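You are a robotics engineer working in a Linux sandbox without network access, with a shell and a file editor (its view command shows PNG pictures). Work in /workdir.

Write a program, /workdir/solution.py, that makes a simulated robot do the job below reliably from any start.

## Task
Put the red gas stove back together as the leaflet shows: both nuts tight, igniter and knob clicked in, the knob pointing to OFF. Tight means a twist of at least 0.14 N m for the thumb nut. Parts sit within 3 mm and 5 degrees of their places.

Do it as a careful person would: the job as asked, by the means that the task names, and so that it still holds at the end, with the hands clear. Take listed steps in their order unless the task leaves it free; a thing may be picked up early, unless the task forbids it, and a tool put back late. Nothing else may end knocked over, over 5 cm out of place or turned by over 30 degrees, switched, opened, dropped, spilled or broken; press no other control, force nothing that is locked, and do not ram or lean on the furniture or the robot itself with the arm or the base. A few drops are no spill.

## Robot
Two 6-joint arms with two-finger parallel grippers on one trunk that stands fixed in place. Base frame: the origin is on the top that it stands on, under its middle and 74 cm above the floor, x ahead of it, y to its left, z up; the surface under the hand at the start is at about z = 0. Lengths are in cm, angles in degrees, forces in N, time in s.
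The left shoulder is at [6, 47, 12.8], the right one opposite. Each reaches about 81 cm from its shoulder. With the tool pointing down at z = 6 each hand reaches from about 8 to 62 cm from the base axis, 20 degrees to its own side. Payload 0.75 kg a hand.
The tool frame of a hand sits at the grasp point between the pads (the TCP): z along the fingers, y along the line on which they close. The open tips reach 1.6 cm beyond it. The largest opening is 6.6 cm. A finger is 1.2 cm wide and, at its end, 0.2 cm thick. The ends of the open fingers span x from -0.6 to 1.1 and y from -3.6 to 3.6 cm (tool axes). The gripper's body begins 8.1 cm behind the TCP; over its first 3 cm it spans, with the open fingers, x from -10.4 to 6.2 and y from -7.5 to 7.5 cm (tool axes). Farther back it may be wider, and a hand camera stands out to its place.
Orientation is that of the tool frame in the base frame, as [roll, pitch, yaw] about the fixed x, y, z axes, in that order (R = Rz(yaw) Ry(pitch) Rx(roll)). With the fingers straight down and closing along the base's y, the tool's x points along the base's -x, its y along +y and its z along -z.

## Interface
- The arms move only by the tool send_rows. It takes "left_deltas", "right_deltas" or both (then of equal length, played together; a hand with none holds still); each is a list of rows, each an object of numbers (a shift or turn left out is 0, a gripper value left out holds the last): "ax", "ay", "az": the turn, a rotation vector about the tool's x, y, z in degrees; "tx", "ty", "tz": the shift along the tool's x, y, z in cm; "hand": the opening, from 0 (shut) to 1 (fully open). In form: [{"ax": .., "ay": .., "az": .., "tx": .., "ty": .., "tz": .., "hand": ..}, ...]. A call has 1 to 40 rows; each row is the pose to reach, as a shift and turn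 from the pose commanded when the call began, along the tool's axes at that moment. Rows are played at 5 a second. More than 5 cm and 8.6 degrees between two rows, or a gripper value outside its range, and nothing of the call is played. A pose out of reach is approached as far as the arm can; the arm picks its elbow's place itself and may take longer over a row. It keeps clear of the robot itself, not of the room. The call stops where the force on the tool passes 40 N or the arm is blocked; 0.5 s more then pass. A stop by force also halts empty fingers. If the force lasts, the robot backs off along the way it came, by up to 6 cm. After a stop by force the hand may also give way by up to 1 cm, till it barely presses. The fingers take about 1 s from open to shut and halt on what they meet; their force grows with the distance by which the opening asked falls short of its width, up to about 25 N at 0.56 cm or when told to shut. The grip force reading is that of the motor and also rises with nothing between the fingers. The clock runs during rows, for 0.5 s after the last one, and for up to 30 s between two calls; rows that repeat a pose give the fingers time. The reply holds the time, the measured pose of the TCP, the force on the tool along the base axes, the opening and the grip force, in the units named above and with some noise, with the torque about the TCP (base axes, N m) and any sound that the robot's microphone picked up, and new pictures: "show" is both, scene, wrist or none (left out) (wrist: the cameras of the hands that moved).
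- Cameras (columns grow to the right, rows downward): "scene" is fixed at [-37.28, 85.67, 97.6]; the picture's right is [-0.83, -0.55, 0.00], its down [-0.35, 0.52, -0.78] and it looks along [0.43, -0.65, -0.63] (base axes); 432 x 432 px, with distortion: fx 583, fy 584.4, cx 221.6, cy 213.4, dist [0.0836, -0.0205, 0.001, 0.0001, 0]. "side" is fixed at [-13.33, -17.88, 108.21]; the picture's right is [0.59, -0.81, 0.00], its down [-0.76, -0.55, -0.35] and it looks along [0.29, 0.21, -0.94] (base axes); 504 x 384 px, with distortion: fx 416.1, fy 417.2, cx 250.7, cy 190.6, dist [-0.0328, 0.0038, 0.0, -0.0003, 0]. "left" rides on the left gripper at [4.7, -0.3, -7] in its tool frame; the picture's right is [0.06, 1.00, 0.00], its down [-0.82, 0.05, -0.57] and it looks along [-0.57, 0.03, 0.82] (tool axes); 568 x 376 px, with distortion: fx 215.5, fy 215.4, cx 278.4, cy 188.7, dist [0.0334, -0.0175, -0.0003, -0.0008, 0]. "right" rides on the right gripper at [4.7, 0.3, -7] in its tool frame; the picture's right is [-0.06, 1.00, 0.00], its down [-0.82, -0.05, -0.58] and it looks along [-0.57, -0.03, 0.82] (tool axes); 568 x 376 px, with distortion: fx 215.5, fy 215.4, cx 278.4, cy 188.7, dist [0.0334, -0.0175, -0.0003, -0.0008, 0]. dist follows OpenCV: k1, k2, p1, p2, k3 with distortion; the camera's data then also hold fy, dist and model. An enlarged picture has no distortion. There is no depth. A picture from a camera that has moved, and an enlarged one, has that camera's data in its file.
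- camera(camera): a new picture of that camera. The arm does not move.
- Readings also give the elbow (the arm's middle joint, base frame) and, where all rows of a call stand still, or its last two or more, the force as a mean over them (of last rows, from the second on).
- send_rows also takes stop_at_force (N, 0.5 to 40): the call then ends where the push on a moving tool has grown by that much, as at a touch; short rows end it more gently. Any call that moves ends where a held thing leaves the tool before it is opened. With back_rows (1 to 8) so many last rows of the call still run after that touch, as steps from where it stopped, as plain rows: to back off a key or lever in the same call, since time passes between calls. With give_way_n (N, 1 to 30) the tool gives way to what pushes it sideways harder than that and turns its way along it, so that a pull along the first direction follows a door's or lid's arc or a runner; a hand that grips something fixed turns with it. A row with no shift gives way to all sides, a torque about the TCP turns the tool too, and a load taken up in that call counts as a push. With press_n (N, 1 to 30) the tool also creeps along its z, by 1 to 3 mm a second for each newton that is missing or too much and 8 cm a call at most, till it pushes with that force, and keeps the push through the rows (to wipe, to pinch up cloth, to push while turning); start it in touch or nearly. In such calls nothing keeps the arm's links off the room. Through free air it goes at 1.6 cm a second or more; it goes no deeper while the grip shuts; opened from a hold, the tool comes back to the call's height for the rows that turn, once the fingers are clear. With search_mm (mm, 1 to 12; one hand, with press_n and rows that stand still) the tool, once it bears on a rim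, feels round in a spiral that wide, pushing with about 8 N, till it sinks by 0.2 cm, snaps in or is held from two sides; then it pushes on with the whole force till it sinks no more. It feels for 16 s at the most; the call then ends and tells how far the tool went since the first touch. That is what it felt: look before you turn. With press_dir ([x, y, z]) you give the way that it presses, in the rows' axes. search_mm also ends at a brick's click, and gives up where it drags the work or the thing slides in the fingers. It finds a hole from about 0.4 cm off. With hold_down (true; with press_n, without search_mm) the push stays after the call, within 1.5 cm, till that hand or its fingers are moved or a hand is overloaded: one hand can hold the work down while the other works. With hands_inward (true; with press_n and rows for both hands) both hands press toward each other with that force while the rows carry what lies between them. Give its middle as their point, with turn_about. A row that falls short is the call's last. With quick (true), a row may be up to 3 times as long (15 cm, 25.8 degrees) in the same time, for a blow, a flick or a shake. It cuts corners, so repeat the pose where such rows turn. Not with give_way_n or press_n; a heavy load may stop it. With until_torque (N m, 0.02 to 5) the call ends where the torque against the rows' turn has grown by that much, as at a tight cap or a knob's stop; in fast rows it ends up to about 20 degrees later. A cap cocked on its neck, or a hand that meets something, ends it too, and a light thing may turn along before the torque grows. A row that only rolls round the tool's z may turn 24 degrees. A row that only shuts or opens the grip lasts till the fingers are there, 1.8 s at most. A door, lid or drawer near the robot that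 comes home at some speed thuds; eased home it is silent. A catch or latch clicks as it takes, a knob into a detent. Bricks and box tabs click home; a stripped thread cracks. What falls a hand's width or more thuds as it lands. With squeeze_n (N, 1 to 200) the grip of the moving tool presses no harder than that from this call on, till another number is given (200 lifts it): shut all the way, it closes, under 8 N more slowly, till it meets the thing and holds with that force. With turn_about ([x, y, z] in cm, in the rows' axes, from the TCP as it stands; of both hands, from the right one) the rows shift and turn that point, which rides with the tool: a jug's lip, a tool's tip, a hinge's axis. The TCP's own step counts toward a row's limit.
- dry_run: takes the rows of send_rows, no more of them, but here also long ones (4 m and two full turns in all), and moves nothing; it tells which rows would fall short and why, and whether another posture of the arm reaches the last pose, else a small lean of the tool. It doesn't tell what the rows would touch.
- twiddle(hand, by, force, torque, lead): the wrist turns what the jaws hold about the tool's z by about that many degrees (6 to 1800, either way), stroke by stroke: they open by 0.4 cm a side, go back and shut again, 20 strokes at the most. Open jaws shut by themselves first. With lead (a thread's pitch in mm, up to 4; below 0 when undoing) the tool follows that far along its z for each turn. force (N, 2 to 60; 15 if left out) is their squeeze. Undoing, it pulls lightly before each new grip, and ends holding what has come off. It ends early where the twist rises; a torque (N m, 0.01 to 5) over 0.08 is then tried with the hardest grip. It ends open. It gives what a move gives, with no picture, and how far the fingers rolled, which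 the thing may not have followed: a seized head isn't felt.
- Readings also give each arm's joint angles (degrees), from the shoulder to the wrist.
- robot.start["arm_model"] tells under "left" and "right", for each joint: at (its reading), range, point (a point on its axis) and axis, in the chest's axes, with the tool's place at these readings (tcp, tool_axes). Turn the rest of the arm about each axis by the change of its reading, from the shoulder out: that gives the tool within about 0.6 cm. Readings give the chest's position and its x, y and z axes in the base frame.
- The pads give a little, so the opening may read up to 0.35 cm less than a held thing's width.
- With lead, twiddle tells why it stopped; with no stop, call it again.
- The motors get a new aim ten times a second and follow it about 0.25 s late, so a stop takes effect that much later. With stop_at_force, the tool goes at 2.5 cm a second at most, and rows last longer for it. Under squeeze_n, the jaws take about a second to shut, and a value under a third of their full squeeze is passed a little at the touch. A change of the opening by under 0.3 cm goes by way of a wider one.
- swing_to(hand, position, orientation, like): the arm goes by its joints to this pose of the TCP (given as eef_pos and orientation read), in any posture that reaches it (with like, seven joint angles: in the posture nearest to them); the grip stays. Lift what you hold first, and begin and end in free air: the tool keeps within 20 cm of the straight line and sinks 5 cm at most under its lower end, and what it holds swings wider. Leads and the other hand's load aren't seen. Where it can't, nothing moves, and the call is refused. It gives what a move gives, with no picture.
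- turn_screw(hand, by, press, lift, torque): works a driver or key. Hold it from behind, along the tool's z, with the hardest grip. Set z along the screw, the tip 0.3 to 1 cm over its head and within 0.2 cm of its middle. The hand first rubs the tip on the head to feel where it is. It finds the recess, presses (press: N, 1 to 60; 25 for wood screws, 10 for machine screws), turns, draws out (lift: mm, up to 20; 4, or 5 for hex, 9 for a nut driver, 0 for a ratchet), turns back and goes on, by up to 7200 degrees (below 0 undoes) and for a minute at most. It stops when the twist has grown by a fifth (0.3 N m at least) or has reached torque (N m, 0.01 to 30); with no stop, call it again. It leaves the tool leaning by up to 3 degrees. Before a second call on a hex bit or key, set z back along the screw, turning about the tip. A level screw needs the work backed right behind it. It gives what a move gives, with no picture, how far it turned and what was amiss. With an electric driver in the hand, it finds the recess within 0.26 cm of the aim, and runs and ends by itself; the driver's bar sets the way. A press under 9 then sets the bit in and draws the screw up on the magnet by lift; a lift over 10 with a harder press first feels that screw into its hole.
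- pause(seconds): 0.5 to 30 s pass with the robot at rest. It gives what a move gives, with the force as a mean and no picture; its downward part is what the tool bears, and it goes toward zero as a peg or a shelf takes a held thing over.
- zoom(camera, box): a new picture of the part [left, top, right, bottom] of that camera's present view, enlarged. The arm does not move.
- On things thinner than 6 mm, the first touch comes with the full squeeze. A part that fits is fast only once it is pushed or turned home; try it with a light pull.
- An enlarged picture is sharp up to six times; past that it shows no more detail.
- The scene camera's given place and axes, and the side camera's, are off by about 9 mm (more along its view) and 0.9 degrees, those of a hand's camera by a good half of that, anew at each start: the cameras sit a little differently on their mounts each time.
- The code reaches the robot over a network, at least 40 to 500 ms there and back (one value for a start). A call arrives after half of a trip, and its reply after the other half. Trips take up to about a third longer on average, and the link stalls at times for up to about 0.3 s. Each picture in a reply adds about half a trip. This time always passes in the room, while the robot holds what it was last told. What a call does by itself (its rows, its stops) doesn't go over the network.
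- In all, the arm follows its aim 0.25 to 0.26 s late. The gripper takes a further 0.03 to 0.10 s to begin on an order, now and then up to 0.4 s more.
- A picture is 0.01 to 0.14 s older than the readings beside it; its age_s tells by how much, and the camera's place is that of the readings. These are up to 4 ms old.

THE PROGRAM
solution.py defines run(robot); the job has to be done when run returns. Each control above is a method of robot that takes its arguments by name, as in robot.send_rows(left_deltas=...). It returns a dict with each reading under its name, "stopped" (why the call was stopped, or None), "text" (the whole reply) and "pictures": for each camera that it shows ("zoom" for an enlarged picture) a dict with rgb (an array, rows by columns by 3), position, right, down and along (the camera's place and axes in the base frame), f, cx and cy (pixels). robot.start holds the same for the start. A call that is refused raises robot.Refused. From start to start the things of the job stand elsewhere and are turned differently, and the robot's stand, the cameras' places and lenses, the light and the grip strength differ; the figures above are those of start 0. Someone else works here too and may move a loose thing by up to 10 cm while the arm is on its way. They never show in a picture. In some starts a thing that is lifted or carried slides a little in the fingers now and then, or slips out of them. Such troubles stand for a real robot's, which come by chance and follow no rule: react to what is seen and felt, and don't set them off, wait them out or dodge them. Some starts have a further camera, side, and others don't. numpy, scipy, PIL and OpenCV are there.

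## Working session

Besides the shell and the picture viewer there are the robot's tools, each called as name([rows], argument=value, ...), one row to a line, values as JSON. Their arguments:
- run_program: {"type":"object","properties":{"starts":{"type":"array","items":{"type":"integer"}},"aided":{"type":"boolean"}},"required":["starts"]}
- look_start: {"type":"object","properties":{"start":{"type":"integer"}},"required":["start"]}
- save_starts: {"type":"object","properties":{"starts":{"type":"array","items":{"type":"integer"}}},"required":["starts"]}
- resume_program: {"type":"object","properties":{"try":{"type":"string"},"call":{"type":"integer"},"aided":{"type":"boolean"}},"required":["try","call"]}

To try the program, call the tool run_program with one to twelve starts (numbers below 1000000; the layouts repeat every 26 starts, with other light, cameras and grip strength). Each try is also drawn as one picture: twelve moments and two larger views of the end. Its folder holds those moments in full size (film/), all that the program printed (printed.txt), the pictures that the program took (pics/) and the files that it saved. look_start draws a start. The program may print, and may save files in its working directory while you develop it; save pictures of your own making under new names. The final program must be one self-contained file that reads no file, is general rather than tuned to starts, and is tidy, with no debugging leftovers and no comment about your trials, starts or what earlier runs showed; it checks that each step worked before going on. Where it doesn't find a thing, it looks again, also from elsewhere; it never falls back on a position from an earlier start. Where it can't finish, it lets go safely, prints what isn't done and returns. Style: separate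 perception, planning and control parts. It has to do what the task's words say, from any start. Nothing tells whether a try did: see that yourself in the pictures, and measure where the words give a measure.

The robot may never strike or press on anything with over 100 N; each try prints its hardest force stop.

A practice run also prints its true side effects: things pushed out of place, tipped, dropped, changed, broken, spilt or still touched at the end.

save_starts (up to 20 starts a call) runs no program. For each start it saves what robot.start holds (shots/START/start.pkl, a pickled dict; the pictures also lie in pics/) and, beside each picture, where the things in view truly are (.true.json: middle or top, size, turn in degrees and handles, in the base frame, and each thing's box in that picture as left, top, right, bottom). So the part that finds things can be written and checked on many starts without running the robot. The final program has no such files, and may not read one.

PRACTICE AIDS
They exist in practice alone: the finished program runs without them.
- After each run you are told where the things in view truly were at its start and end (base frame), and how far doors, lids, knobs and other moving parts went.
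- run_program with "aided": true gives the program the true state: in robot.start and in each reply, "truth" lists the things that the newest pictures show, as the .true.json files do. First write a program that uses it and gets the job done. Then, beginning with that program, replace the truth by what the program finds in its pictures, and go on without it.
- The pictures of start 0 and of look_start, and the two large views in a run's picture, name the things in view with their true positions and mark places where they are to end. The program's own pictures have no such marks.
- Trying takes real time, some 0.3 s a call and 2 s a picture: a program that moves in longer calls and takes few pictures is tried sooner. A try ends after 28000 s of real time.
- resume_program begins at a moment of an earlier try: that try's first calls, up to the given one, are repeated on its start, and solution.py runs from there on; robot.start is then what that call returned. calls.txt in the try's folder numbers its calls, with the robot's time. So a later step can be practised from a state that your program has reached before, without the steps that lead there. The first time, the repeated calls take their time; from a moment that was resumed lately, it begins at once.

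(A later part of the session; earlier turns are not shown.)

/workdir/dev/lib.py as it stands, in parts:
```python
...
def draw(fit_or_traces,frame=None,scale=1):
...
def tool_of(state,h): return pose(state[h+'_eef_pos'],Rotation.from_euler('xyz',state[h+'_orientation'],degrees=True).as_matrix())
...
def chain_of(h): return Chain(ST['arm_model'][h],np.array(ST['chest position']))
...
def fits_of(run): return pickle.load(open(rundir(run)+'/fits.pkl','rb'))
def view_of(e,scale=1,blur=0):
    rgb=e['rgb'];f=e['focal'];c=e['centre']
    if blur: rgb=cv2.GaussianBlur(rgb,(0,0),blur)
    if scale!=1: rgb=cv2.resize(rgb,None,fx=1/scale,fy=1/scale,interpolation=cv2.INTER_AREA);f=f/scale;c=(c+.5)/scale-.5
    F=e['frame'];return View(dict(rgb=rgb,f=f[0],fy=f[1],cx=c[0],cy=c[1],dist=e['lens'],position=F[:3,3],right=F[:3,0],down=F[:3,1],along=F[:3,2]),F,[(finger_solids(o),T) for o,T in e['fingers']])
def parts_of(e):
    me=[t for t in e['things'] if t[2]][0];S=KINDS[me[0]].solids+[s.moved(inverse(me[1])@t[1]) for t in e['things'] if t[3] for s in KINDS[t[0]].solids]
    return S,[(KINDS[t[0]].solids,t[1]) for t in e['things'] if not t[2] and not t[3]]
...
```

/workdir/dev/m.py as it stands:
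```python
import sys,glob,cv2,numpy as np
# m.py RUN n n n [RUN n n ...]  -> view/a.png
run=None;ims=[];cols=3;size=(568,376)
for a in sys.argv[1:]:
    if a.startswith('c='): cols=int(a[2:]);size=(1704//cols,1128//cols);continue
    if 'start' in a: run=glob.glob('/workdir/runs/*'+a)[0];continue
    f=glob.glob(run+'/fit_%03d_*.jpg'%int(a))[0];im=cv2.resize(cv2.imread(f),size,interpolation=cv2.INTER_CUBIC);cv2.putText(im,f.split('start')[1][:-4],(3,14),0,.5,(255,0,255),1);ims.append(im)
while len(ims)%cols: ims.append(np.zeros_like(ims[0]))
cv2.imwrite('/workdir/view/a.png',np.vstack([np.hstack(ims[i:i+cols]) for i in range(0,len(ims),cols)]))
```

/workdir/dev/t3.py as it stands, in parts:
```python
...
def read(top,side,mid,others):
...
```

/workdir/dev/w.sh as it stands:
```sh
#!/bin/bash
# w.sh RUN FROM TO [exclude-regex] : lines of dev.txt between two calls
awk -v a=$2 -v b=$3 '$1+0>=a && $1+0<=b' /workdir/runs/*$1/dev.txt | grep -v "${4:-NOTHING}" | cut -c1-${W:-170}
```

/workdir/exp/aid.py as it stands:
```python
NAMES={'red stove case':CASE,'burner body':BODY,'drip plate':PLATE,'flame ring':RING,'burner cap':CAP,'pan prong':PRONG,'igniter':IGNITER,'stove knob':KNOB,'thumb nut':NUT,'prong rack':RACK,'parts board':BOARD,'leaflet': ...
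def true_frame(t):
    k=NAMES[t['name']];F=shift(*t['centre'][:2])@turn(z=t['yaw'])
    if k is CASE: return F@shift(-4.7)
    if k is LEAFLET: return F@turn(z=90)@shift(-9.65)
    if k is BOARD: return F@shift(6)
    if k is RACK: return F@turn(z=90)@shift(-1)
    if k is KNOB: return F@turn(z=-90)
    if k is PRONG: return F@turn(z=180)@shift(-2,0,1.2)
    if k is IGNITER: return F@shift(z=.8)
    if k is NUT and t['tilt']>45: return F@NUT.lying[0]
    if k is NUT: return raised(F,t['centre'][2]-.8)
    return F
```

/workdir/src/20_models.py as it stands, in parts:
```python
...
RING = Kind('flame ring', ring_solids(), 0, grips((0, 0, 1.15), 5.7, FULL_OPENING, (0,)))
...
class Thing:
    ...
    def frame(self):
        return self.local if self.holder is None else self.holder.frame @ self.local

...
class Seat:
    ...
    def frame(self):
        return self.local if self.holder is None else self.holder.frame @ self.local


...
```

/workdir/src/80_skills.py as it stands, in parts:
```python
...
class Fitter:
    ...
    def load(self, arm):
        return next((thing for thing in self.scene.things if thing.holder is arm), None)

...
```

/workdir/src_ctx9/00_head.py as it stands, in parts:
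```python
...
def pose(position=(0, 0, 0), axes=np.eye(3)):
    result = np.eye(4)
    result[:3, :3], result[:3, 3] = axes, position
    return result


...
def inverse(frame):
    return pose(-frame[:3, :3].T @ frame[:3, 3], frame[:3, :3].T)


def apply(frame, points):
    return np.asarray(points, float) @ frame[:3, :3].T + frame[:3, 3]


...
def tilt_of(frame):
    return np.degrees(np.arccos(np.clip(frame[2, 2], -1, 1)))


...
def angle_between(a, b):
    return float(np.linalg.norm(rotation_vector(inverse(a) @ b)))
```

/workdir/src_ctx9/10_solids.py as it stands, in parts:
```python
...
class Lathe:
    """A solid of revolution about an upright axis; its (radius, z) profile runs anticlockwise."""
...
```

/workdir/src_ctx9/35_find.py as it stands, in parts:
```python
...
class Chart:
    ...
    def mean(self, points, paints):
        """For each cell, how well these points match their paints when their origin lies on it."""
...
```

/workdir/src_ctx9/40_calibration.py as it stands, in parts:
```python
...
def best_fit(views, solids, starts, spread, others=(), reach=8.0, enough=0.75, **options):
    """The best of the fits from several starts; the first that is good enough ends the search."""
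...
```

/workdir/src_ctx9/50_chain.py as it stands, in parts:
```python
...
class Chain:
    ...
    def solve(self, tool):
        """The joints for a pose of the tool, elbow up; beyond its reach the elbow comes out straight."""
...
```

```bash
cd /workdir; for s in 208 218 221; do echo == $s; grep -h "ring x2\|misfit ring\|release ring" runs/024_start$s/dev.txt | cut -c1-140 | head -9; done; echo; grep -h "misfit ring" runs/02[24]_start*/dev.txt | awk '{printf "%s/%s ",$5,$6}'; echo; grep -h "misfit cap" runs/024_start*/dev.txt | awk '{printf "%s/%s ",$5,$6}'
```

```text
== 208
 704  1536   fit 148 ring x2 0.37/718 [0.11 -0.20 0.01|-0.1 -0.2 0.0] z 6.75
 704  1536   misfit ring inf inf
 704  1536   fit 150 ring x2 0.41/727 [0.08 -0.18 0.04|0.0 0.4 -0.0] z 6.78
 707  1567   fit 153 ring x2 0.77/133 [0.10 -0.15 0.01|0.6 -2.9 0.0] z 6.75
 707  1567   release ring False [-0.12 0.14 0.01|2.4 2.7 120.0] TRUE [0.1 0.  7.6] foot 6.7 yaw -14 tilt 0 (mine [-0.1  0.2  7.6] y120 t3)
 729  1641   fit 164 ring x2 0.38/657 [0.05 -0.06 0.01|-0.3 0.4 -0.0] z 6.75
 729  1641   misfit ring inf inf
 729  1641   fit 166 ring x2 0.38/660 [0.05 -0.06 0.02|-0.3 0.4 -0.0] z 6.76
 732  1671   fit 169 ring x2 0.78/134 [0.12 -0.06 -0.02|-0.4 -0.7 0.0] z 6.72
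== 218
 306   911   fit 94 ring x2 0.30/632 [0.12 -0.08 -0.09|-2.3 -1.6 -0.0] z 6.65
 306   911   misfit ring inf inf
 306   911   fit 96 ring x2 0.32/650 [0.13 -0.08 -0.09|-1.2 -1.1 -0.0] z 6.65
 309   941   fit 99 ring x2 0.74/140 [0.06 -0.01 0.09|0.5 -3.1 -0.0] z 6.83
 309   941   release ring False [0.06 -0.01 0.09|2.1 -2.5 -60.3] TRUE [-0.1  0.   7.6] foot 6.7 yaw 178 tilt 0 (mine [-0.   0.   7.7] y120 t
 329  1016   fit 112 ring x2 0.36/636 [0.17 -0.12 -0.08|-1.2 -1.2 -0.0] z 6.66
 329  1016   misfit ring inf inf
 329  1016   fit 114 ring x2 0.36/636 [0.17 -0.12 -0.08|-1.2 -1.2 -0.0] z 6.66
 332  1047   fit 117 ring x2 0.76/137 [0.08 -0.06 0.00|0.1 -2.7 -0.0] z 6.74
== 221
 435  1177   fit 137 ring x2 0.39/622 [0.12 -0.11 -0.10|-2.0 -1.5 -0.0] z 6.64
 435  1177   misfit ring inf inf
 435  1177   fit 139 ring x2 0.38/621 [0.13 -0.10 -0.10|-1.9 -1.5 -0.0] z 6.64
 438  1208   fit 142 ring x2 0.75/149 [-0.01 -0.05 0.05|0.3 -0.7 0.0] z 6.79
 438  1208   release ring False [0.05 -0.01 0.05|0.8 -0.0 44.8] TRUE [-0.   0.   7.6] foot 6.7 yaw 48 tilt 0 (mine [ 0.1 -0.   7.6] y45 t1)
 460  1260   fit 154 ring x2 0.47/616 [0.07 -0.09 -0.03|-0.5 -0.1 -0.0] z 6.71
 460  1260   misfit ring 0.11 0.5
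 460  1260   release ring True [0.00 0.00 0.00|-0.0 -0.0 45.1] TRUE [0.1 0.  7.6] foot 6.7 yaw 60 tilt 0 (mine [0.  0.  7.6] y45 t0)

0.19/0.5 0.16/0.9 0.07/0.2 0.13/1.2 0.12/0.5 0.18/0.1 0.08/1.4 inf/inf inf/inf 0.04/1.0 0.07/0.8 0.05/1.1 0.15/0.2 0.20/1.0 inf/inf inf/inf inf/inf inf/inf inf/inf inf/inf inf/inf 0.11/0.5 
0.07/2.8 0.04/3.0 0.22/0.9 0.03/1.5 0.12/0.9 0.09/1.2 
```

```bash
cd /workdir && python3 dev/m.py 024_start208 147 148 024_start218 93 94 024_start221 136 137 c=3; grep -h "x2" runs/02[24]_start*/dev.txt | awk '{split($7,a,"/"); if ($8!="" && a[2]>200) printf "%s %s\n",$5,a[1]}' | sort | awk '{s[$1]=s[$1]" "$2} END{for(k in s) print k, substr(s[k],1,200)}'
```

```text
cap  0.33 0.36 0.40 0.41 0.41 0.44 0.45 0.46 0.46 0.47 0.48 0.48 0.48 0.49 0.49 0.49 0.51 0.51 0.51 0.53 0.54 0.54 0.54 0.55 0.59 0.62 0.69
nut  0.45 0.49 0.54 0.54 0.56 0.58 0.59 0.60 0.61 0.63 0.64 0.66 0.66 0.67 0.67 0.68 0.68 0.68 0.69 0.70 0.70 0.71 0.75 0.75 0.75 0.75 0.76 0.77 0.77 0.79 0.80 0.85
body  0.55 0.65 0.68 0.69 0.72 0.73 0.78 0.79 0.81 0.83 0.86 0.87 0.89 0.90 0.91 0.92
plate  0.71 0.79 0.79 0.81 0.81 0.82 0.82 0.82 0.83 0.83 0.86 0.87 0.88 0.89 0.90 0.90 0.90 0.91
ring  0.26 0.27 0.30 0.32 0.32 0.35 0.35 0.36 0.36 0.36 0.36 0.37 0.37 0.38 0.38 0.38 0.39 0.41 0.41 0.42 0.43 0.44 0.44 0.45 0.45 0.45 0.47 0.48 0.49 0.54 0.55
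prong  0.21 0.57 0.60 0.61 0.62 0.62 0.63 0.64 0.66 0.67 0.68 0.68 0.69 0.69 0.70 0.70 0.70 0.70 0.71 0.72 0.72 0.72 0.73 0.73 0.75 0.76 0.76 0.76 0.76 0.77 0.77 0.77 0.77 0.77 0.78 0.78 0.78 0.79 0.79 0.79
```

View /workdir/view/a.png

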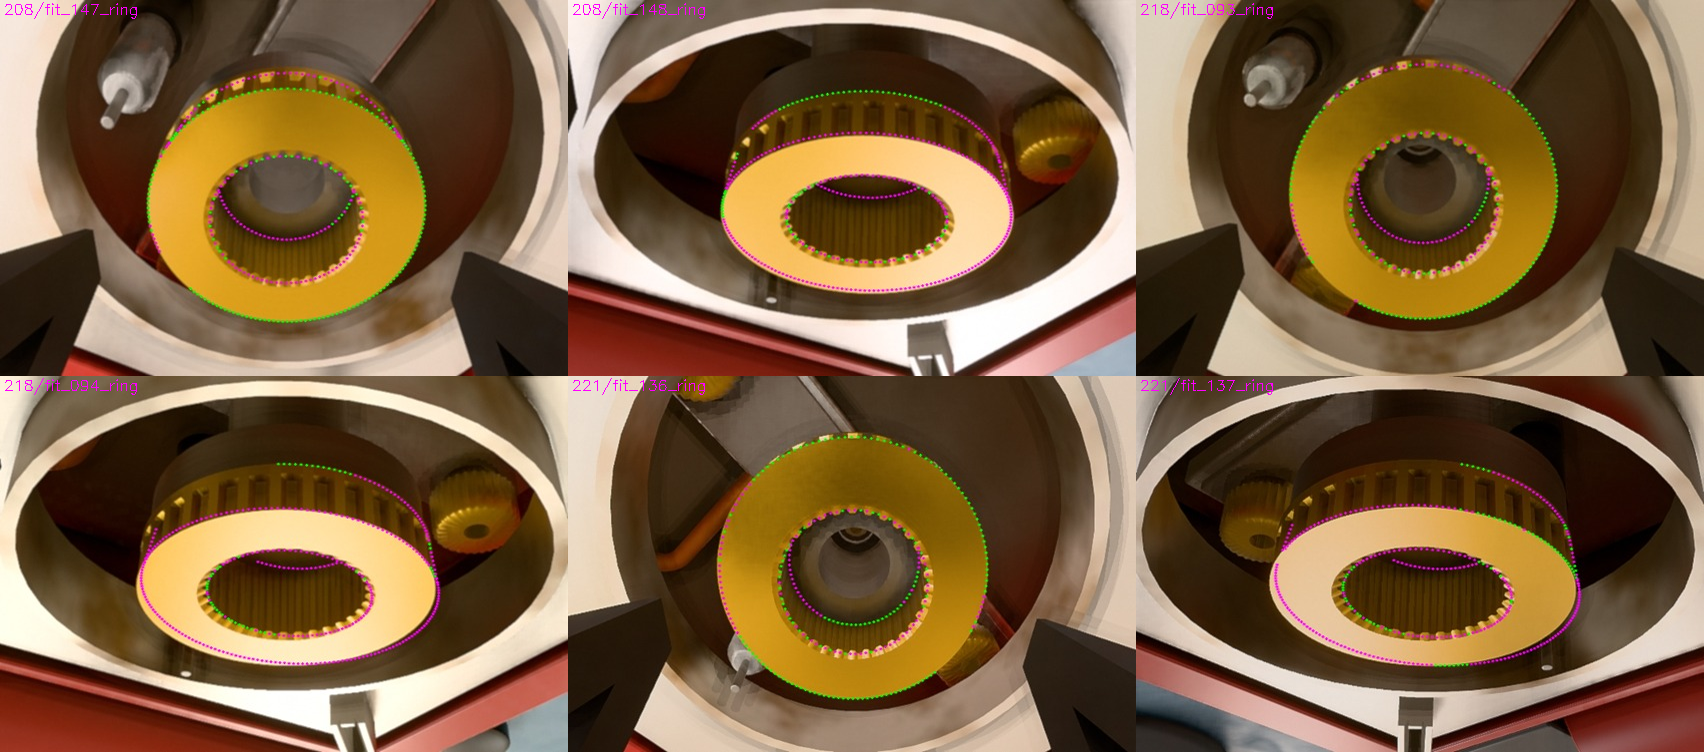

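```bash
cd /workdir/dev && cat > c5.py <<'EOF'
from lib import *
P=[];T=[];H=[];W=[]
for run in sorted(glob.glob('/workdir/runs/02[24]_start*')):
    F=fits_of(run.split('/')[-1]);seen=set()
    T+=[e for e in F if e['name']=='ring' and e['focal'][0]>450][:1];H+=[e for e in F if e['name']=='ring_held'][:1];W+=[e for e in F if e['name']=='ring' and e['focal'][0]<450][:1]
    for a,b in zip(F,F[1:]):
        if a['name']==b['name']=='ring' and a['call']==b['call'] and a['focal'][0]>450 and b['focal'][0]>450 and len(seen)<1: seen.add(a['call']);P.append((run,a,b))
def make(R=2.9,r=1.8,R0=2.75,z0=.66,paint='unknown'): return [Lathe([(1.62,0),(2.2,0),(2.2,z0),(R0,z0),(R,1.7),(r,1.7)],paint),Lathe([(r,1.7),(1.62,1.55),(1.62,0)],'brass',traced=False)]
for n,S in enumerate((RING.solids,make(),make(r=1.75),make(R=2.88,R0=2.8),make(R=2.92,R0=2.8))):
    out=[];ims=[]
    for s,a,b in P:
        V=[view_of(a),view_of(b)];st=a['start'];mid=apply(st,(0,0,.8))
        f=best_fit(V,S,[st],(.25,.25,.25,3,3,3),parts_of(a)[1],max(v.focal[0] for v in V)/40+4,pivot=inverse(st)@pose(mid))
        d=apply(f.frame,(0,0,.8))-mid
        out.append((f.support,np.hypot(*d[:2]),d[2],tilt_of(f.frame)));ims+=draw(f)
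    out=np.array(out);print(n,'mean',out.mean(0).round(2),'min sup %.2f max tilt %.1f'%(out[:,0].min(),out[:,3].max()))
    im2=[]
    for nm,E,sp in (('whole',W,(.6,.6,.15,.3,.3,3)),('table',T,(.15,.15,.05,.3,.3,3)),('held',H,(.1,.1,.1,2,2,2))):
        r=[]
        for e in E:
            f=best_fit([view_of(e)],S,[e['start']],sp,parts_of(e)[1],10);r.append((f.support,f.frame[2,3]-e['start'][2,3],angle_between(f.frame,e['start'])));im2+=draw(f)*(len(r)<3)
        r=np.array(r);print('   ',nm,r.mean(0).round(2),'min %.2f'%r[:,0].min())
    if n==1:
        ims=[cv2.resize(i,(426,282)) for i in ims[-6:]+im2];cv2.imwrite('../view/a.png',np.vstack([np.hstack(ims[i:i+4]) for i in range(0,12,4)])[:,:,::-1])
EOF
OMP_NUM_THREADS=1 python3 c5.py
```

```text
0 mean [ 0.44  0.11 -0.05  1.03] min sup 0.30 max tilt 2.8
    whole [0.69 0.04 0.05] min 0.43
    table [0.58 0.01 0.2 ] min 0.47
    held [0.64 0.01 0.29] min 0.56
1 mean [ 0.52  0.1  -0.03  0.35] min sup 0.39 max tilt 0.7
    whole [0.7  0.05 0.05] min 0.60
    table [0.57 0.01 0.17] min 0.52
    held [0.59 0.   0.65] min 0.51
2 mean [ 0.67  0.1  -0.03  0.44] min sup 0.51 max tilt 1.6
    whole [0.73 0.05 0.04] min 0.59
    table [0.77 0.01 0.19] min 0.64
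    held [0.79 0.01 0.3 ] min 0.63
3 mean [ 0.5   0.1  -0.03  0.63] min sup 0.40 max tilt 1.0
    whole [0.72 0.11 0.04] min 0.67
    table [0.58 0.07 0.2 ] min 0.52
    held [0.59 0.06 0.66] min 0.51
4 mean [ 0.54  0.1  -0.04  0.45] min sup 0.46 max tilt 1.5
    whole [ 0.71 -0.02  0.05] min 0.59
    table [ 0.62 -0.04  0.15] min 0.54
    held [ 0.62 -0.04  0.74] min 0.53
```

View /workdir/view/a.png

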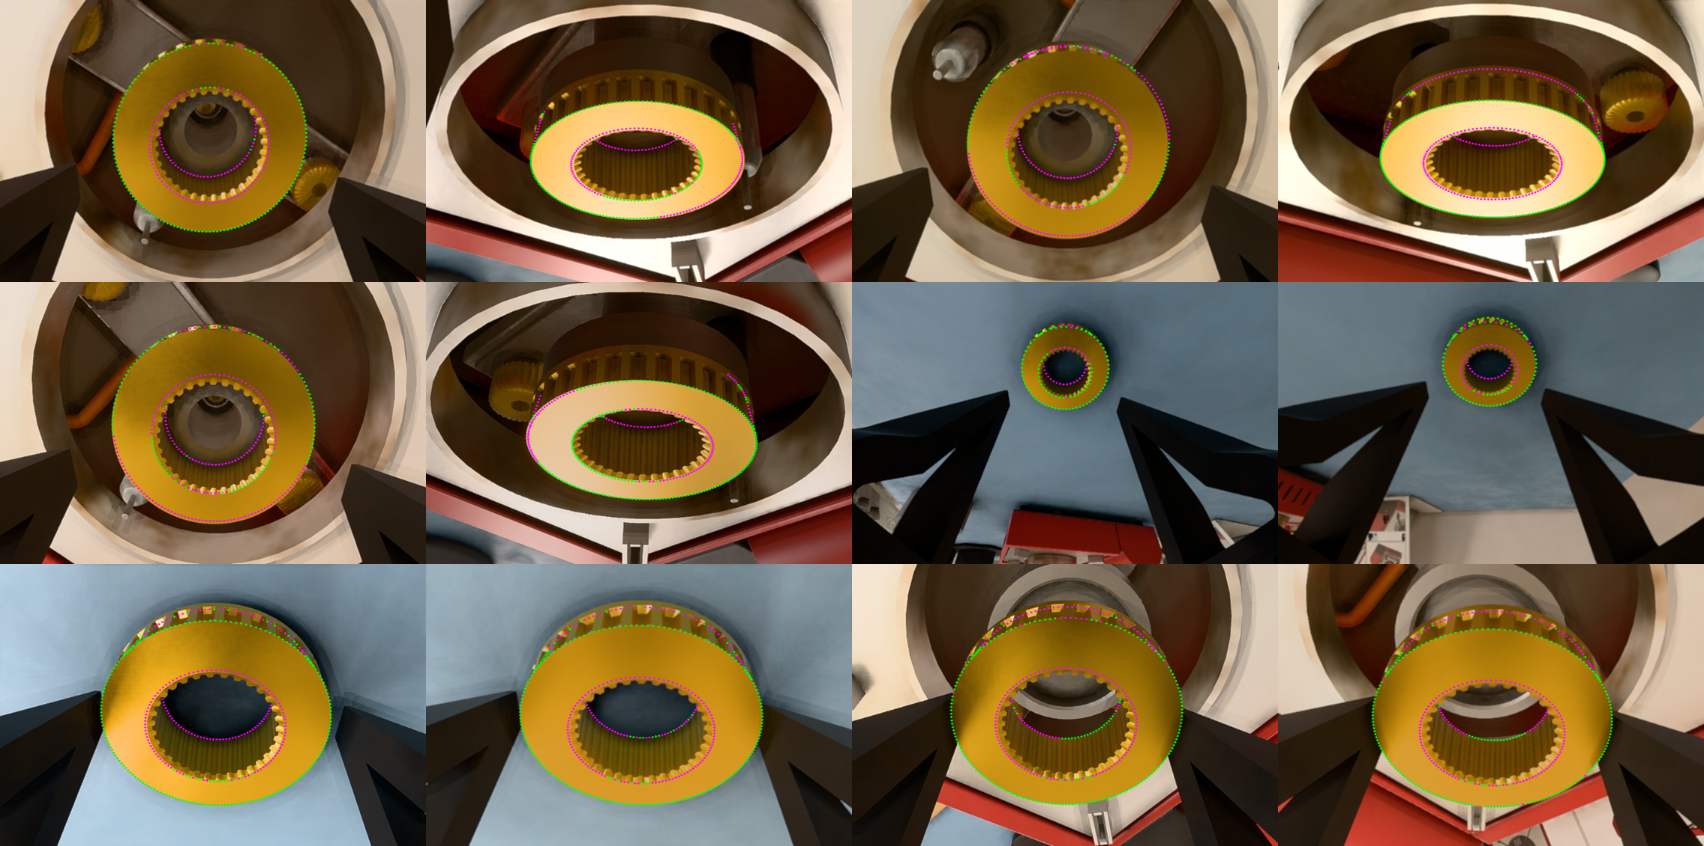

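```bash
cd /workdir/dev && python3 - <<'EOF'
s=open('c5.py').read()
s=s.replace("Lathe([(1.62,0),(2.2,0),(2.2,z0)","Lathe([(2.2,0),(2.2,z0)").replace("(1.62,1.55),(1.62,0)]","(1.62,1.55),(1.62,0),(2.2,0)]")
s=s.replace("(RING.solids,make(),make(r=1.75),make(R=2.88,R0=2.8),make(R=2.92,R0=2.8))","(make(r=1.75),make(r=1.73,R0=2.8),make(r=1.74,R0=2.85),make(r=1.74,R0=2.85,z0=.74),make(r=1.74,R0=2.9,z0=.7))")
open('c5.py','w').write(s)
EOF
OMP_NUM_THREADS=1 python3 c5.py; cd ..; grep -n "TROUBLE\|!!" runs/024_start208/dev.txt | cut -c1-200
```

```text
0 mean [ 0.72  0.1  -0.03  0.34] min sup 0.56 max tilt 0.7
    whole [0.8  0.05 0.04] min 0.69
    table [0.84 0.01 0.13] min 0.68
    held [0.82 0.02 0.24] min 0.67
1 mean [ 0.72  0.1  -0.02  0.47] min sup 0.59 max tilt 1.6
    whole [0.82 0.06 0.03] min 0.73
    table [0.82 0.02 0.12] min 0.69
    held [0.79 0.02 0.27] min 0.69
2 mean [ 0.75  0.1  -0.03  0.39] min sup 0.63 max tilt 1.3
    whole [0.85 0.06 0.03] min 0.77
    table [0.84 0.02 0.12] min 0.71
    held [0.84 0.02 0.24] min 0.73
3 mean [ 0.71  0.1  -0.03  0.35] min sup 0.59 max tilt 0.9
    whole [0.84 0.06 0.03] min 0.77
    table [0.85 0.02 0.12] min 0.74
    held [0.85 0.02 0.24] min 0.75
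4 mean [ 0.77  0.1  -0.03  0.47] min sup 0.64 max tilt 1.5
    whole [0.85 0.04 0.03] min 0.77
    table [0.9  0.02 0.13] min 0.79
    held [0.89 0.02 0.25] min 0.80
40:  34   133   !! right None heard: snap w 1.05 at [23.7 -0.1  6.7]
54:  48   172   !! left stopped in row 8 (left hand): the held thing left the tool; the commanded pose is now the measured one stopped in row 8 (left hand): the held thing left the tool; the commanded
55:  48   172 TROUBLE Trouble stopped in row 8 (left hand): the held thing left the tool 
300: 439  1046 TROUBLE Trouble the drip plate does not go into its place 
358: 536  1248   !! left None left hand out of reach, approached as far as the arm can: row 1 (row 1: the arm is stretched; short by 1.0 cm and 1.0 degrees) w 0.17 at [23.  -5.3  9.8]
375: 557  1299   !! left None left hand out of reach, approached as far as the arm can: row 3 (row 3: the arm would meet the robot's body; short by 0.9 cm and 0.0 degrees) w 6.6 at [18.4 38.4  4.1]
376: 557  1299 TROUBLE Trouble the left arm refuses: it found no way there; nothing moved 
377: 558  1300   !! left None left hand out of reach, approached as far as the arm can: row 1 (row 1: the arm would meet the robot's body; short by 2.2 cm and 1.0 degrees) w 6.6 at [18.4 38.4  4.1]
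378: 558  1300 TROUBLE Trouble the left arm refuses: it found no way there; nothing moved 
379: 559  1301   !! left None left hand out of reach, approached as far as the arm can: row 1 (row 1: the arm would meet the robot's body; short by 2.1 cm and 1.0 degrees) w 6.6 at [18.4 38.4  4.1]
380: 559  1301 TROUBLE Trouble the left arm refuses: it found no way there; nothing moved 
381: 560  1302   !! left None left hand out of reach, approached as far as the arm can: row 1 (row 1: the arm would meet the robot's body; short by 2.1 cm and 1.0 degrees) w 6.6 at [18.4 38.4  4.1]
382: 560  1302 TROUBLE Trouble the left arm refuses: it found no way there; nothing moved 
383: 561  1303   !! left None left hand out of reach, approached as far as the arm can: row 1 (row 1: the arm would meet the robot's body; short by 2.1 cm and 0.0 degrees) w 6.6 at [18.4 38.4  4.1]
384: 561  1303 TROUBLE Trouble the left arm refuses: it found no way there; nothing moved 
385: 562  1304   !! left None left hand out of reach, approached as far as the arm can: row 1 (row 1: the arm would meet the robot's body; short by 2.2 cm and 0.0 degrees) w 6.6 at [18.4 38.4  4.1]
388: 563  1304 TROUBLE Trouble the left arm refuses: it found no way there; nothing moved 
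389: 564  1306   !! left None left hand out of reach, approached as far as the arm can: row 1 (row 1: the arm would meet the robot's body; short by 1.9 cm and 1.0 degrees) w 6.6 at [18.4 38.4  4.1]
390: 564  1306 TROUBLE Trouble the left arm refuses: it found no way there; nothing moved 
391: 565  1306   !! left None left hand out of reach, approached as far as the arm can: row 1 (row 1: the arm would meet the robot's body; short by 2.0 cm and 1.0 degrees) w 6.6 at [18.4 38.4  4.1]
392: 565  1306 TROUBLE Trouble the left arm refuses: it found no way there; nothing moved 
393: 566  1308   !! left None left hand out of reach, approached as far as the arm can: row 1 (row 1: the arm would meet the robot's body; short by 2.0 cm and 1.0 degrees) w 6.6 at [18.4 38.4  4.1]
394: 566  1308 TROUBLE Trouble the left arm refuses: it found no way there; nothing moved 
395: 567  1309   !! left None left hand out of reach, approached as far as the arm can: row 1 (row 1: the arm would meet the robot's body; short by 2.0 cm and 0.0 degrees) w 6.6 at [18.3 38.4  4. ]
396: 567  1309 TROUBLE Trouble the left arm refuses: it found no way there; nothing moved 
397: 568  1310   !! left None left hand out of reach, approached as far as the arm can: row 1 (row 1: the arm would meet the robot's body; short by 2.0 cm and 0.0 degrees) w 6.6 at [18.3 38.4  4. ]
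400: 569  1310 TROUBLE Trouble the left arm refuses: it found no way there; nothing moved 
401: 570  1311   !! left None left hand out of reach, approached as far as the arm can: row 1 (row 1: the arm would meet the robot's body; short by 2.0 cm and 1.0 degrees) w 6.6 at [18.3 38.4  4. ]
402: 570  1311 TROUBLE Trouble the left arm refuses: it found no way there; nothing moved 
403: 571  1312   !! left None left hand out of reach, approached as far as the arm can: row 1 (row 1: the arm would meet the robot's body; short by 2.2 cm and 1.0 degrees) w 6.6 at [18.3 38.4  4. ]
404: 571  1312 TROUBLE Trouble the left arm refuses: it found no way there; nothing moved 
405: 572  1313   !! left None left hand out of reach, approached as far as the arm can: row 1 (row 1: the arm would meet the robot's body; short by 2.1 cm and 1.0 degrees) w 6.6 at [18.3 38.4  4. ]
406: 572  1313 TROUBLE Trouble the left arm refuses: it found no way there; nothing moved 
407: 573  1314   !! left None left hand out of reach, approached as far as the arm can: row 1 (row 1: the arm would meet the robot's body; short by 2.1 cm and 1.0 degrees) w 6.6 at [18.3 38.4  4. ]
408: 573  1314 TROUBLE Trouble the left arm refuses: it found no way there; nothing moved 
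409: 574  1315   !! left None left hand out of reach, approached as far as the arm can: row 1 (row 1: the arm would meet the robot's body; short by 1.9 cm and 1.0 degrees) w 6.6 at [18.3 38.4  4. ]
412: 575  1315 TROUBLE Trouble the hand does not get to the flame ring 
414: 576  1317 TROUBLE Trouble the left arm refuses: it found no way there; nothing moved 
420: 583  1334   !! left None left hand out of reach, approached as far as the arm can: row 3 (row 3: the arm would meet the robot's body; short by 0.9 cm and 0.0 degrees) w 6.6 at [18.3 38.3  4.5]
421: 585  1336   !! left None left hand out of reach, approached as far as the arm can: row 1 (row 1: the arm would meet the robot's body; short by 2.5 cm and 2.0 degrees) w 6.6 at [18.2 38.5  4.4]
422: 585  1336 TROUBLE Trouble the left arm refuses: it found no way there; nothing moved 
423: 586  1337   !! left None left hand out of reach, approached as far as the arm can: row 1 (row 1: the arm would meet the robot's body; short by 2.5 cm and 1.0 degrees) w 6.6 at [18.2 38.5  4.4]
424: 586  1337 TROUBLE Trouble the left arm refuses: it found no way there; nothing moved 
425: 587  1338   !! left None left hand out of reach, approached as far as the arm can: row 1 (row 1: the arm would meet the robot's body; short by 2.6 cm and 1.0 degrees) w 6.6 at [18.2 38.5  4.4]
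426: 587  1338 TROUBLE Trouble the left arm refuses: it found no way there; nothing moved 
427: 588  1339   !! left None left hand out of reach, approached as far as the arm can: row 1 (row 1: the arm would meet the robot's body; short by 2.4 cm and 1.0 degrees) w 6.6 at [18.2 38.5  4.4]
428: 588  1339 TROUBLE Trouble the left arm refuses: it found no way there; nothing moved 
429: 589  1340   !! left None left hand out of reach, approached as far as the arm can: row 1 (row 1: the arm would meet the robot's body; short by 2.3 cm and 1.0 degrees) w 6.6 at [18.2 38.5  4.4]
432: 590  1340 TROUBLE Trouble the left arm refuses: it found no way there; nothing moved 
433: 591  1342   !! left None left hand out of reach, approached as far as the arm can: row 1 (row 1: the arm would meet the robot's body; short by 2.4 cm and 1.0 degrees) w 6.6 at [18.2 38.5  4.3]
434: 591  1342 TROUBLE Trouble the left arm refuses: it found no way there; nothing moved 
435: 592  1343   !! left None left hand out of reach, approached as far as the arm can: row 1 (row 1: the arm would meet the robot's body; short by 2.4 cm and 1.0 degrees) w 6.6 at [18.1 38.5  4.3]
436: 592  1343 TROUBLE Trouble the left arm refuses: it found no way there; nothing moved 
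437: 593  1344   !! left None left hand out of reach, approached as far as the arm can: row 1 (row 1: the arm would meet the robot's body; short by 2.4 cm and 1.0 degrees) w 6.6 at [18.1 38.5  4.3]
438: 593  1344 TROUBLE Trouble the left arm refuses: it found no way there; nothing moved 
439: 594  1345   !! left None left hand out of reach, approached as far as the arm can: row 1 (row 1: the arm would meet the robot's body; short by 2.6 cm and 1.0 degrees) w 6.6 at [18.1 38.5  4.3]
440: 594  1345 TROUBLE Trouble the left arm refuses: it found no way there; nothing moved 
441: 595  1346   !! left None left hand out of reach, approached as far as the arm can: row 1 (row 1: the arm would meet the robot's body; short by 2.2 cm and 1.0 degrees) w 6.6 at [18.1 38.5  4.3]
444: 596  1346 TROUBLE Trouble the left arm refuses: it found no way there; nothing moved 
445: 597  1347   !! left None left hand out of reach, approached as far as the arm can: row 1 (row 1: the arm would meet the robot's body; short by 2.4 cm and 1.0 degrees) w 6.6 at [18.1 38.5  4.3]
446: 597  1347 TROUBLE Trouble the left arm refuses: it found no way there; nothing moved 
447: 598  1348   !! left None left hand out of reach, approached as far as the arm can: row 1 (row 1: the arm would meet the robot's body; short by 2.3 cm and 1.0 degrees) w 6.6 at [18.1 38.5  4.3]
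448: 598  1348 TROUBLE Trouble the left arm refuses: it found no way there; nothing moved 
449: 599  1349   !! left None left hand out of reach, approached as far as the arm can: row 1 (row 1: the arm would meet the robot's body; short by 2.4 cm and 1.0 degrees) w 6.6 at [18.1 38.5  4.3]
450: 599  1349 TROUBLE Trouble the left arm refuses: it found no way there; nothing moved 
451: 600  1350   !! left None left hand out of reach, approached as far as the arm can: row 1 (row 1: the arm would meet the robot's body; short by 2.2 cm and 1.0 degrees) w 6.6 at [18.1 38.5  4.3]
452: 600  1350 TROUBLE Trouble the left arm refuses: it found no way there; nothing moved 
453: 601  1351   !! left None left hand out of reach, approached as far as the arm can: row 1 (row 1: the arm would meet the robot's body; short by 2.4 cm and 1.0 degrees) w 6.6 at [18.1 38.5  4.3]
456: 602  1351 TROUBLE Trouble the hand does not get to the flame ring 
458: 603  1353 TROUBLE Trouble the left arm refuses: it found no way there; nothing moved 
464: 610  1370   !! left None left hand out of reach, approached as far as the arm can: row 3 (row 3: the arm would meet the robot's body; short by 0.5 cm and 0.0 degrees) w 6.6 at [18.5 38.   4. ]
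465: 612  1372   !! left None left hand out of reach, approached as far as the arm can: row 1 (row 1: the arm would meet the robot's body; short by 2.0 cm and 1.0 degrees) w 6.6 at [18.5 38.1  3.9]
466: 614  1374   !! left None left hand out of reach, approached as far as the arm can: row 1 (row 1: the arm would meet the robot's body; short by 2.2 cm and 2.0 degrees) w 6.6 at [18.4 38.2  3.9]
467: 614  1374 TROUBLE Trouble the left arm refuses: it found no way there; nothing moved 
468: 615  1375   !! left None left hand out of reach, approached as far as the arm can: row 1 (row 1: the arm would meet the robot's body; short by 2.0 cm and 1.0 degrees) w 6.6 at [18.4 38.2  3.9]
469: 615  1375 TROUBLE Trouble the left arm refuses: it found no way there; nothing moved 
470: 616  1376   !! left None left hand out of reach, approached as far as the arm can: row 1 (row 1: the arm would meet the robot's body; short by 1.8 cm and 1.0 degrees) w 6.6 at [18.4 38.2  3.9]
471: 616  1376 TROUBLE Trouble the left arm refuses: it found no way there; nothing moved 
472: 617  1377   !! left None left hand out of reach, approached as far as the arm can: row 1 (row 1: the arm would meet the robot's body; short by 2.0 cm and 1.0 degrees) w 6.6 at [18.4 38.2  3.9]
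475: 618  1377 TROUBLE Trouble the left arm refuses: it found no way there; nothing moved 
476: 619  1379   !! left None left hand out of reach, approached as far as the arm can: row 1 (row 1: the arm would meet the robot's body; short by 2.0 cm and 1.0 degrees) w 6.6 at [18.4 38.2  3.9]
477: 619  1379 TROUBLE Trouble the left arm refuses: it found no way there; nothing moved 
478: 620  1380   !! left None left hand out of reach, approached as far as the arm can: row 1 (row 1: the arm would meet the robot's body; short by 1.9 cm and 1.0 degrees) w 6.6 at [18.4 38.2  3.9]
479: 620  1380 TROUBLE Trouble the left arm refuses: it found no way there; nothing moved 
480: 621  1381   !! left None left hand out of reach, approached as far as the arm can: row 1 (row 1: the arm would meet the robot's body; short by 1.9 cm and 1.0 degrees) w 6.6 at [18.4 38.3  3.9]
481: 621  1381 TROUBLE Trouble the left arm refuses: it found no way there; nothing moved 
482: 622  1382   !! left None left hand out of reach, approached as far as the arm can: row 1 (row 1: the arm would meet the robot's body; short by 1.7 cm and 1.0 degrees) w 6.6 at [18.4 38.3  3.9]
483: 622  1382 TROUBLE Trouble the left arm refuses: it found no way there; nothing moved 
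484: 623  1383   !! left None left hand out of reach, approached as far as the arm can: row 1 (row 1: the arm would meet the robot's body; short by 2.0 cm and 1.0 degrees) w 6.6 at [18.4 38.3  3.9]
487: 624  1383 TROUBLE Trouble the left arm refuses: it found no way there; nothing moved 
488: 625  1384   !! left None left hand out of reach, approached as far as the arm can: row 1 (row 1: the arm would meet the robot's body; short by 1.9 cm and 1.0 degrees) w 6.6 at [18.4 38.3  3.9]
489: 625  1384 TROUBLE Trouble the left arm refuses: it found no way there; nothing moved 
490: 626  1385   !! left None left hand out of reach, approached as far as the arm can: row 1 (row 1: the arm would meet the robot's body; short by 2.0 cm and 1.0 degrees) w 6.6 at [18.4 38.3  3.9]
491: 626  1385 TROUBLE Trouble the left arm refuses: it found no way there; nothing moved 
492: 627  1386   !! left None left hand out of reach, approached as far as the arm can: row 1 (row 1: the arm would meet the robot's body; short by 1.9 cm and 1.0 degrees) w 6.6 at [18.4 38.3  3.9]
493: 627  1386 TROUBLE Trouble the left arm refuses: it found no way there; nothing moved 
494: 628  1387   !! left None left hand out of reach, approached as far as the arm can: row 1 (row 1: the arm would meet the robot's body; short by 1.9 cm and 1.0 degrees) w 6.6 at [18.4 38.3  3.9]
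495: 628  1387 TROUBLE Trouble the left arm refuses: it found no way there; nothing moved 
496: 629  1388   !! left None left hand out of reach, approached as far as the arm can: row 1 (row 1: the arm would meet the robot's body; short by 1.9 cm and 1.0 degrees) w 6.6 at [18.4 38.3  3.9]
499: 630  1388 TROUBLE Trouble the hand does not get to the flame ring 
501: 631  1390 TROUBLE Trouble the left arm refuses: it found no way there; nothing moved 
507: 638  1408   !! left None left hand out of reach, approached as far as the arm can: row 3 (row 3: the arm would meet the robot's body; short by 0.6 cm and 0.0 degrees) w 6.6 at [18.5 38.2  4.1]
508: 640  1410   !! left None left hand out of reach, approached as far as the arm can: row 1 (row 1: the arm would meet the robot's body; short by 2.2 cm and 1.0 degrees) w 6.6 at [18.4 38.3  4.1]
509: 642  1411   !! left None left hand out of reach, approached as far as the arm can: row 1 (row 1: the arm would meet the robot's body; short by 2.2 cm and 1.0 degrees) w 6.6 at [18.4 38.2  4. ]
510: 644  1413   !! left None left hand out of reach, approached as far as the arm can: row 1 (row 1: the arm would meet the robot's body; short by 2.3 cm and 1.0 degrees) w 6.6 at [18.4 38.2  4. ]
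511: 646  1415   !! left None left hand out of reach, approached as far as the arm can: row 1 (row 1: the arm would meet the robot's body; short by 2.2 cm and 1.0 degrees) w 6.6 at [18.4 38.3  4. ]
512: 646  1415 TROUBLE Trouble the left arm refuses: it found no way there; nothing moved 
513: 647  1416   !! left None left hand out of reach, approached as far as the arm can: row 1 (row 1: the arm would meet the robot's body; short by 2.1 cm and 1.0 degrees) w 6.6 at [18.4 38.2  4. ]
516: 648  1416 TROUBLE Trouble the left arm refuses: it found no way there; nothing moved 
517: 649  1417   !! left None left hand out of reach, approached as far as the arm can: row 1 (row 1: the arm would meet the robot's body; short by 1.9 cm and 1.0 degrees) w 6.6 at [18.4 38.3  4. ]
518: 649  1417 TROUBLE Trouble the left arm refuses: it found no way there; nothing moved 
519: 650  1418   !! left None left hand out of reach, approached as far as the arm can: row 1 (row 1: the arm would meet the robot's body; short by 2.0 cm and 1.0 degrees) w 6.6 at [18.4 38.3  4. ]
520: 650  1418 TROUBLE Trouble the left arm refuses: it found no way there; nothing moved 
521: 651  1420   !! left None left hand out of reach, approached as far as the arm can: row 1 (row 1: the arm would meet the robot's body; short by 2.1 cm and 1.0 degrees) w 6.6 at [18.3 38.3  4. ]
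522: 651  1420 TROUBLE Trouble the left arm refuses: it found no way there; nothing moved 
523: 652  1421   !! left None left hand out of reach, approached as far as the arm can: row 1 (row 1: the arm would meet the robot's body; short by 2.1 cm and 1.0 degrees) w 6.6 at [18.3 38.3  4. ]
524: 652  1421 TROUBLE Trouble the left arm refuses: it found no way there; nothing moved 
525: 653  1422   !! left None left hand out of reach, approached as far as the arm can: row 1 (row 1: the arm would meet the robot's body; short by 1.9 cm and 1.0 degrees) w 6.6 at [18.3 38.3  4. ]
528: 654  1422 TROUBLE Trouble the left arm refuses: it found no way there; nothing moved 
529: 655  1423   !! left None left hand out of reach, approached as far as the arm can: row 1 (row 1: the arm would meet the robot's body; short by 2.3 cm and 1.0 degrees) w 6.6 at [18.3 38.3  4. ]
530: 655  1423 TROUBLE Trouble the left arm refuses: it found no way there; nothing moved 
531: 656  1424   !! left None left hand out of reach, approached as far as the arm can: row 1 (row 1: the arm would meet the robot's body; short by 2.0 cm and 1.0 degrees) w 6.6 at [18.3 38.3  4. ]
532: 656  1424 TROUBLE Trouble the left arm refuses: it found no way there; nothing moved 
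533: 657  1425   !! left None left hand out of reach, approached as far as the arm can: row 1 (row 1: the arm would meet the robot's body; short by 2.1 cm and 1.0 degrees) w 6.6 at [18.3 38.3  4. ]
534: 657  1425 TROUBLE Trouble the left arm refuses: it found no way there; nothing moved 
535: 658  1426   !! left None left hand out of reach, approached as far as the arm can: row 1 (row 1: the arm would meet the robot's body; short by 2.2 cm and 1.0 degrees) w 6.6 at [18.3 38.3  4. ]
536: 658  1426 TROUBLE Trouble the left arm refuses: it found no way there; nothing moved 
537: 659  1427   !! left None left hand out of reach, approached as far as the arm can: row 1 (row 1: the arm would meet the robot's body; short by 2.0 cm and 1.0 degrees) w 6.6 at [18.3 38.3  4. ]
540: 660  1427 TROUBLE Trouble the hand does not get to the flame ring 
542: 661  1429 TROUBLE Trouble the left arm refuses: it found no way there; nothing moved 
```

```bash
cd /workdir && grep "reach_for ring\|lift ring" runs/024_start208/dev.txt | cut -c1-100; cat src/50_chain.py; cd dev; python3 - <<'EOF'
from lib import *
L=load('024_start208');c=chain_of('left')
for i in (556,582,609,637,670,671,672,673,674,675):
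    r=L[i]['r']
    if 'left_eef_pos' in r:
        T=tool_of(r,'left');print(i+1,T[:3,3].round(1),'z',T[:3,2].round(2),'x',T[:3,0].round(2),c.solve(T).round(0),r['left_width'])
EOF
```

```text
 555  1286 reach_for ring left lean 0 cost 0.7 to body
 581  1326 reach_for ring left lean 0 cost 0.7 to body
 608  1362 reach_for ring left lean 0 cost 0.7 to body
 636  1400 reach_for ring left lean 0 cost 0.7 to body
 666  1438 reach_for ring left lean 0 cost 0.8 to body
 671  1452   lift ring width 5.63
 707  1567 reach_for ring left lean 3 cost 0.9 to body
 715  1596   lift ring width 5.74


# ======================================================================================
# Planning: the arms' kinematics
# ======================================================================================

class Chain:
    """One arm. Its joints: waist, shoulder (0 = upright), elbow (0 = straight), roll, pitch, roll."""

    LOWEST = np.array([-170, -85, 12, -170, 12, -168])
    HIGHEST = np.array([170, 77, 163, 170, 123, 168])

    def __init__(self, model, chest):
        shoulder, elbow, wrist = (np.array(model['point'][n]) for n in (1, 3, 5))
        self.shoulder = shoulder + chest
        self.links = distance(shoulder, elbow), distance(elbow, wrist), distance(wrist, model['tcp'])

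    def frames(self, joints):
        """The poses of the elbow, the wrist and the tool."""
        elbow = pose(self.shoulder) @ turn(z=joints[0]) @ turn(y=joints[1]) @ shift(z=self.links[0])
        wrist = elbow @ turn(y=joints[2]) @ shift(z=self.links[1])
        return elbow, wrist, wrist @ turn(z=joints[3]) @ turn(y=joints[4]) @ pose(
            self.links[2] * UP, rotation(joints[5] * UP))

    def forward(self, joints):
        return self.frames(joints)[2]

    def solve(self, tool):
        """The joints for a pose of the tool, elbow up; beyond its reach the elbow comes out straight."""
        upper, fore, hand = self.links
        wrist = tool[:3, 3] - hand * tool[:3, 2] - self.shoulder
        bend = np.arccos(np.clip((wrist @ wrist - upper ** 2 - fore ** 2) / (2 * upper * fore), -1, 1))
        lean = np.arctan2(np.hypot(*wrist[:2]), wrist[2]) - np.arctan2(fore * np.sin(bend), upper + fore * np.cos(bend))
        waist = heading(wrist)
        rest = (rotation(waist * UP) @ rotation((0, np.degrees(lean + bend), 0))).T @ tool[:3, :3]
        return np.r_[waist, np.degrees([lean, bend, np.arctan2(rest[1, 2], rest[0, 2]),
                                        np.arccos(np.clip(rest[2, 2], -1, 1)), np.arctan2(rest[2, 1], -rest[2, 0])])]

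    def room(self, joints):
        """Degrees left to the nearest joint limit."""
        return float(np.minimum(joints - self.LOWEST, self.HIGHEST - joints).min())

    def slopes(self, joints, point):
        """How a point of the tool shifts for each degree of each joint (3 x 6)."""
        here = apply(self.forward(joints), point)
        return np.array([apply(self.forward(joints + 0.1 * axis), point) - here for axis in np.eye(6)]).T / 0.1
557 [17.2 38.3  4.2] z [-0.02 -0.02 -1.  ] x [-0.91  0.41  0.01] [-36. -19. 145.  -2.  55. -11.] 6.6
583 [17.1 38.2  4.5] z [-0.02 -0.02 -1.  ] x [-0.91  0.41  0.01] [-36. -20. 145.  -2.  56. -11.] 6.6
610 [17.3 38.   4.1] z [-0.02 -0.02 -1.  ] x [-0.91  0.41  0.01] [-37. -18. 145.  -2.  54. -12.] 6.6
638 [17.2 38.2  4.1] z [-0.02 -0.01 -1.  ] x [-0.91  0.41  0.01] [-36. -19. 145.  -2.  54. -11.] 6.6
671 [17.8 37.8  4.3] z [-0.02 -0.02 -1.  ] x [-0.92  0.4   0.01] [-36. -17. 144.  -2.  54. -12.] 5.63
672 [26.8 -2.1 12.1] z [-0.02 -0.   -1.  ] x [-0.49  0.87  0.01] [-67.  50.  41.  -1.  90.  -6.] 5.63
674 [26.8 -1.6 10. ] z [-0.05 -0.   -1.  ] x [-0.48  0.88  0.02] [-66.  50.  45.  -2.  86.  -4.] 5.63
676 [26.7 -1.8 10.4] z [-0.03 -0.01 -1.  ] x [-0.48  0.87  0.01] [-66.  49.  45.  -2.  86.  -5.] 5.63
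```

```bash
cd /workdir && W=120 dev/w.sh 024_start208 372 441 "  fit.*plate \|held\|press\|settle" | head -32;  W=120 dev/w.sh 024_start208 441 556 "  fit\|held\|press\|settle\|land" | head -24
```

```text
 373   919   land [0.26 -0.76 0.41]
 375   923   sink [0.52 -1.78 1.45][-5.6, 15.0, -5.1]
 378   928   fit 89 stove  0.64/386 [0.01 0.04 -0.05|0.4 -0.2 -0.0] z 0.07
 388   948   land [0.17 -0.46 0.41]
 390   952   sink [0.31 -1.08 0.93][-5.5, 13.5, -5.8]
 393   957   fit 91 stove  0.71/391 [0.01 -0.02 -0.01|0.3 -0.1 0.0] z 0.06
 403   977   land [0.23 -0.51 0.40]
 405   981   sink [0.36 -0.96 1.24][-1.4, 4.1, -1.1]
 408   986   fit 93 stove  0.69/382 [-0.00 0.00 0.00|0.1 -0.1 -0.1] z 0.07
 419  1007   land [0.19 -0.51 0.54]
 423  1015   sink [0.24 -1.65 0.74][-6.6, 16.0, -6.6]
 426  1020   fit 95 stove  0.66/380 [-0.03 0.01 0.03|0.3 -0.1 0.1] z 0.10
 435  1039   land [0.22 -0.50 0.56]
 437  1043   sink [0.11 -0.93 0.79][-2.7, 6.3, -2.1]
 439  1046 TROUBLE Trouble the drip plate does not go into its place 
 439  1046 empty_hand plate TRUE [-0.4  1.3  7.6] foot 6.3 yaw -89 tilt 1 (mine [-0.4  1.3  7.6] y0 t1)
 440  1050 put plate left to table [35. 24.] t0
 451  1074   sink [-0.05 -0.11 0.05][0.3, -0.6, 0.4]
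 451  1074   put [] lean 6
 453  1078   release plate True [0.05 0.15 -0.02|0.0 0.0 -0.3] TRUE [ -4.4 -26.3   1. ] foot 0.0 yaw -90 tilt 0 (mine [ 
 453  1078   empty_hand True
 453  1078 reach_for plate left lean 0 cost 0.5 to stove
 461  1090   reach_for True
 463  1095   lift plate width 0.22
 463  1095 put plate left to stove
 479  1136   sink [0.26 -0.95 1.00][2.0, -6.7, 5.0]
 493  1165   sink [0.25 -0.86 0.68][1.2, -2.7, 0.2]
 508  1194   sink [0.37 -1.06 0.98][-5.5, 16.6, -4.8]
 521  1220   sink [0.23 -0.96 0.85][-5.3, 15.7, -6.0]
 536  1248   !! left None left hand out of reach, approached as far as the arm can: row 1 (row 1: the arm is stretched; 
 539  1253   sink [-0.01 -0.46 0.52][4.3, -14.9, 7.8]
 551  1277   sink [-0.09 -0.09 0.13][-0.6, 1.2, -4.7]
 551  1277   put [] lean 7
 555  1286   misfit plate 0.15 0.5
 555  1286   release plate True [-0.00 0.00 -0.00|-0.0 0.0 -0.4] TRUE [ 0.1 -0.2  7. ] foot 6.0 yaw -90 tilt 0 (mine [-0
 555  1286 reach_for ring left lean 0 cost 0.7 to body
```

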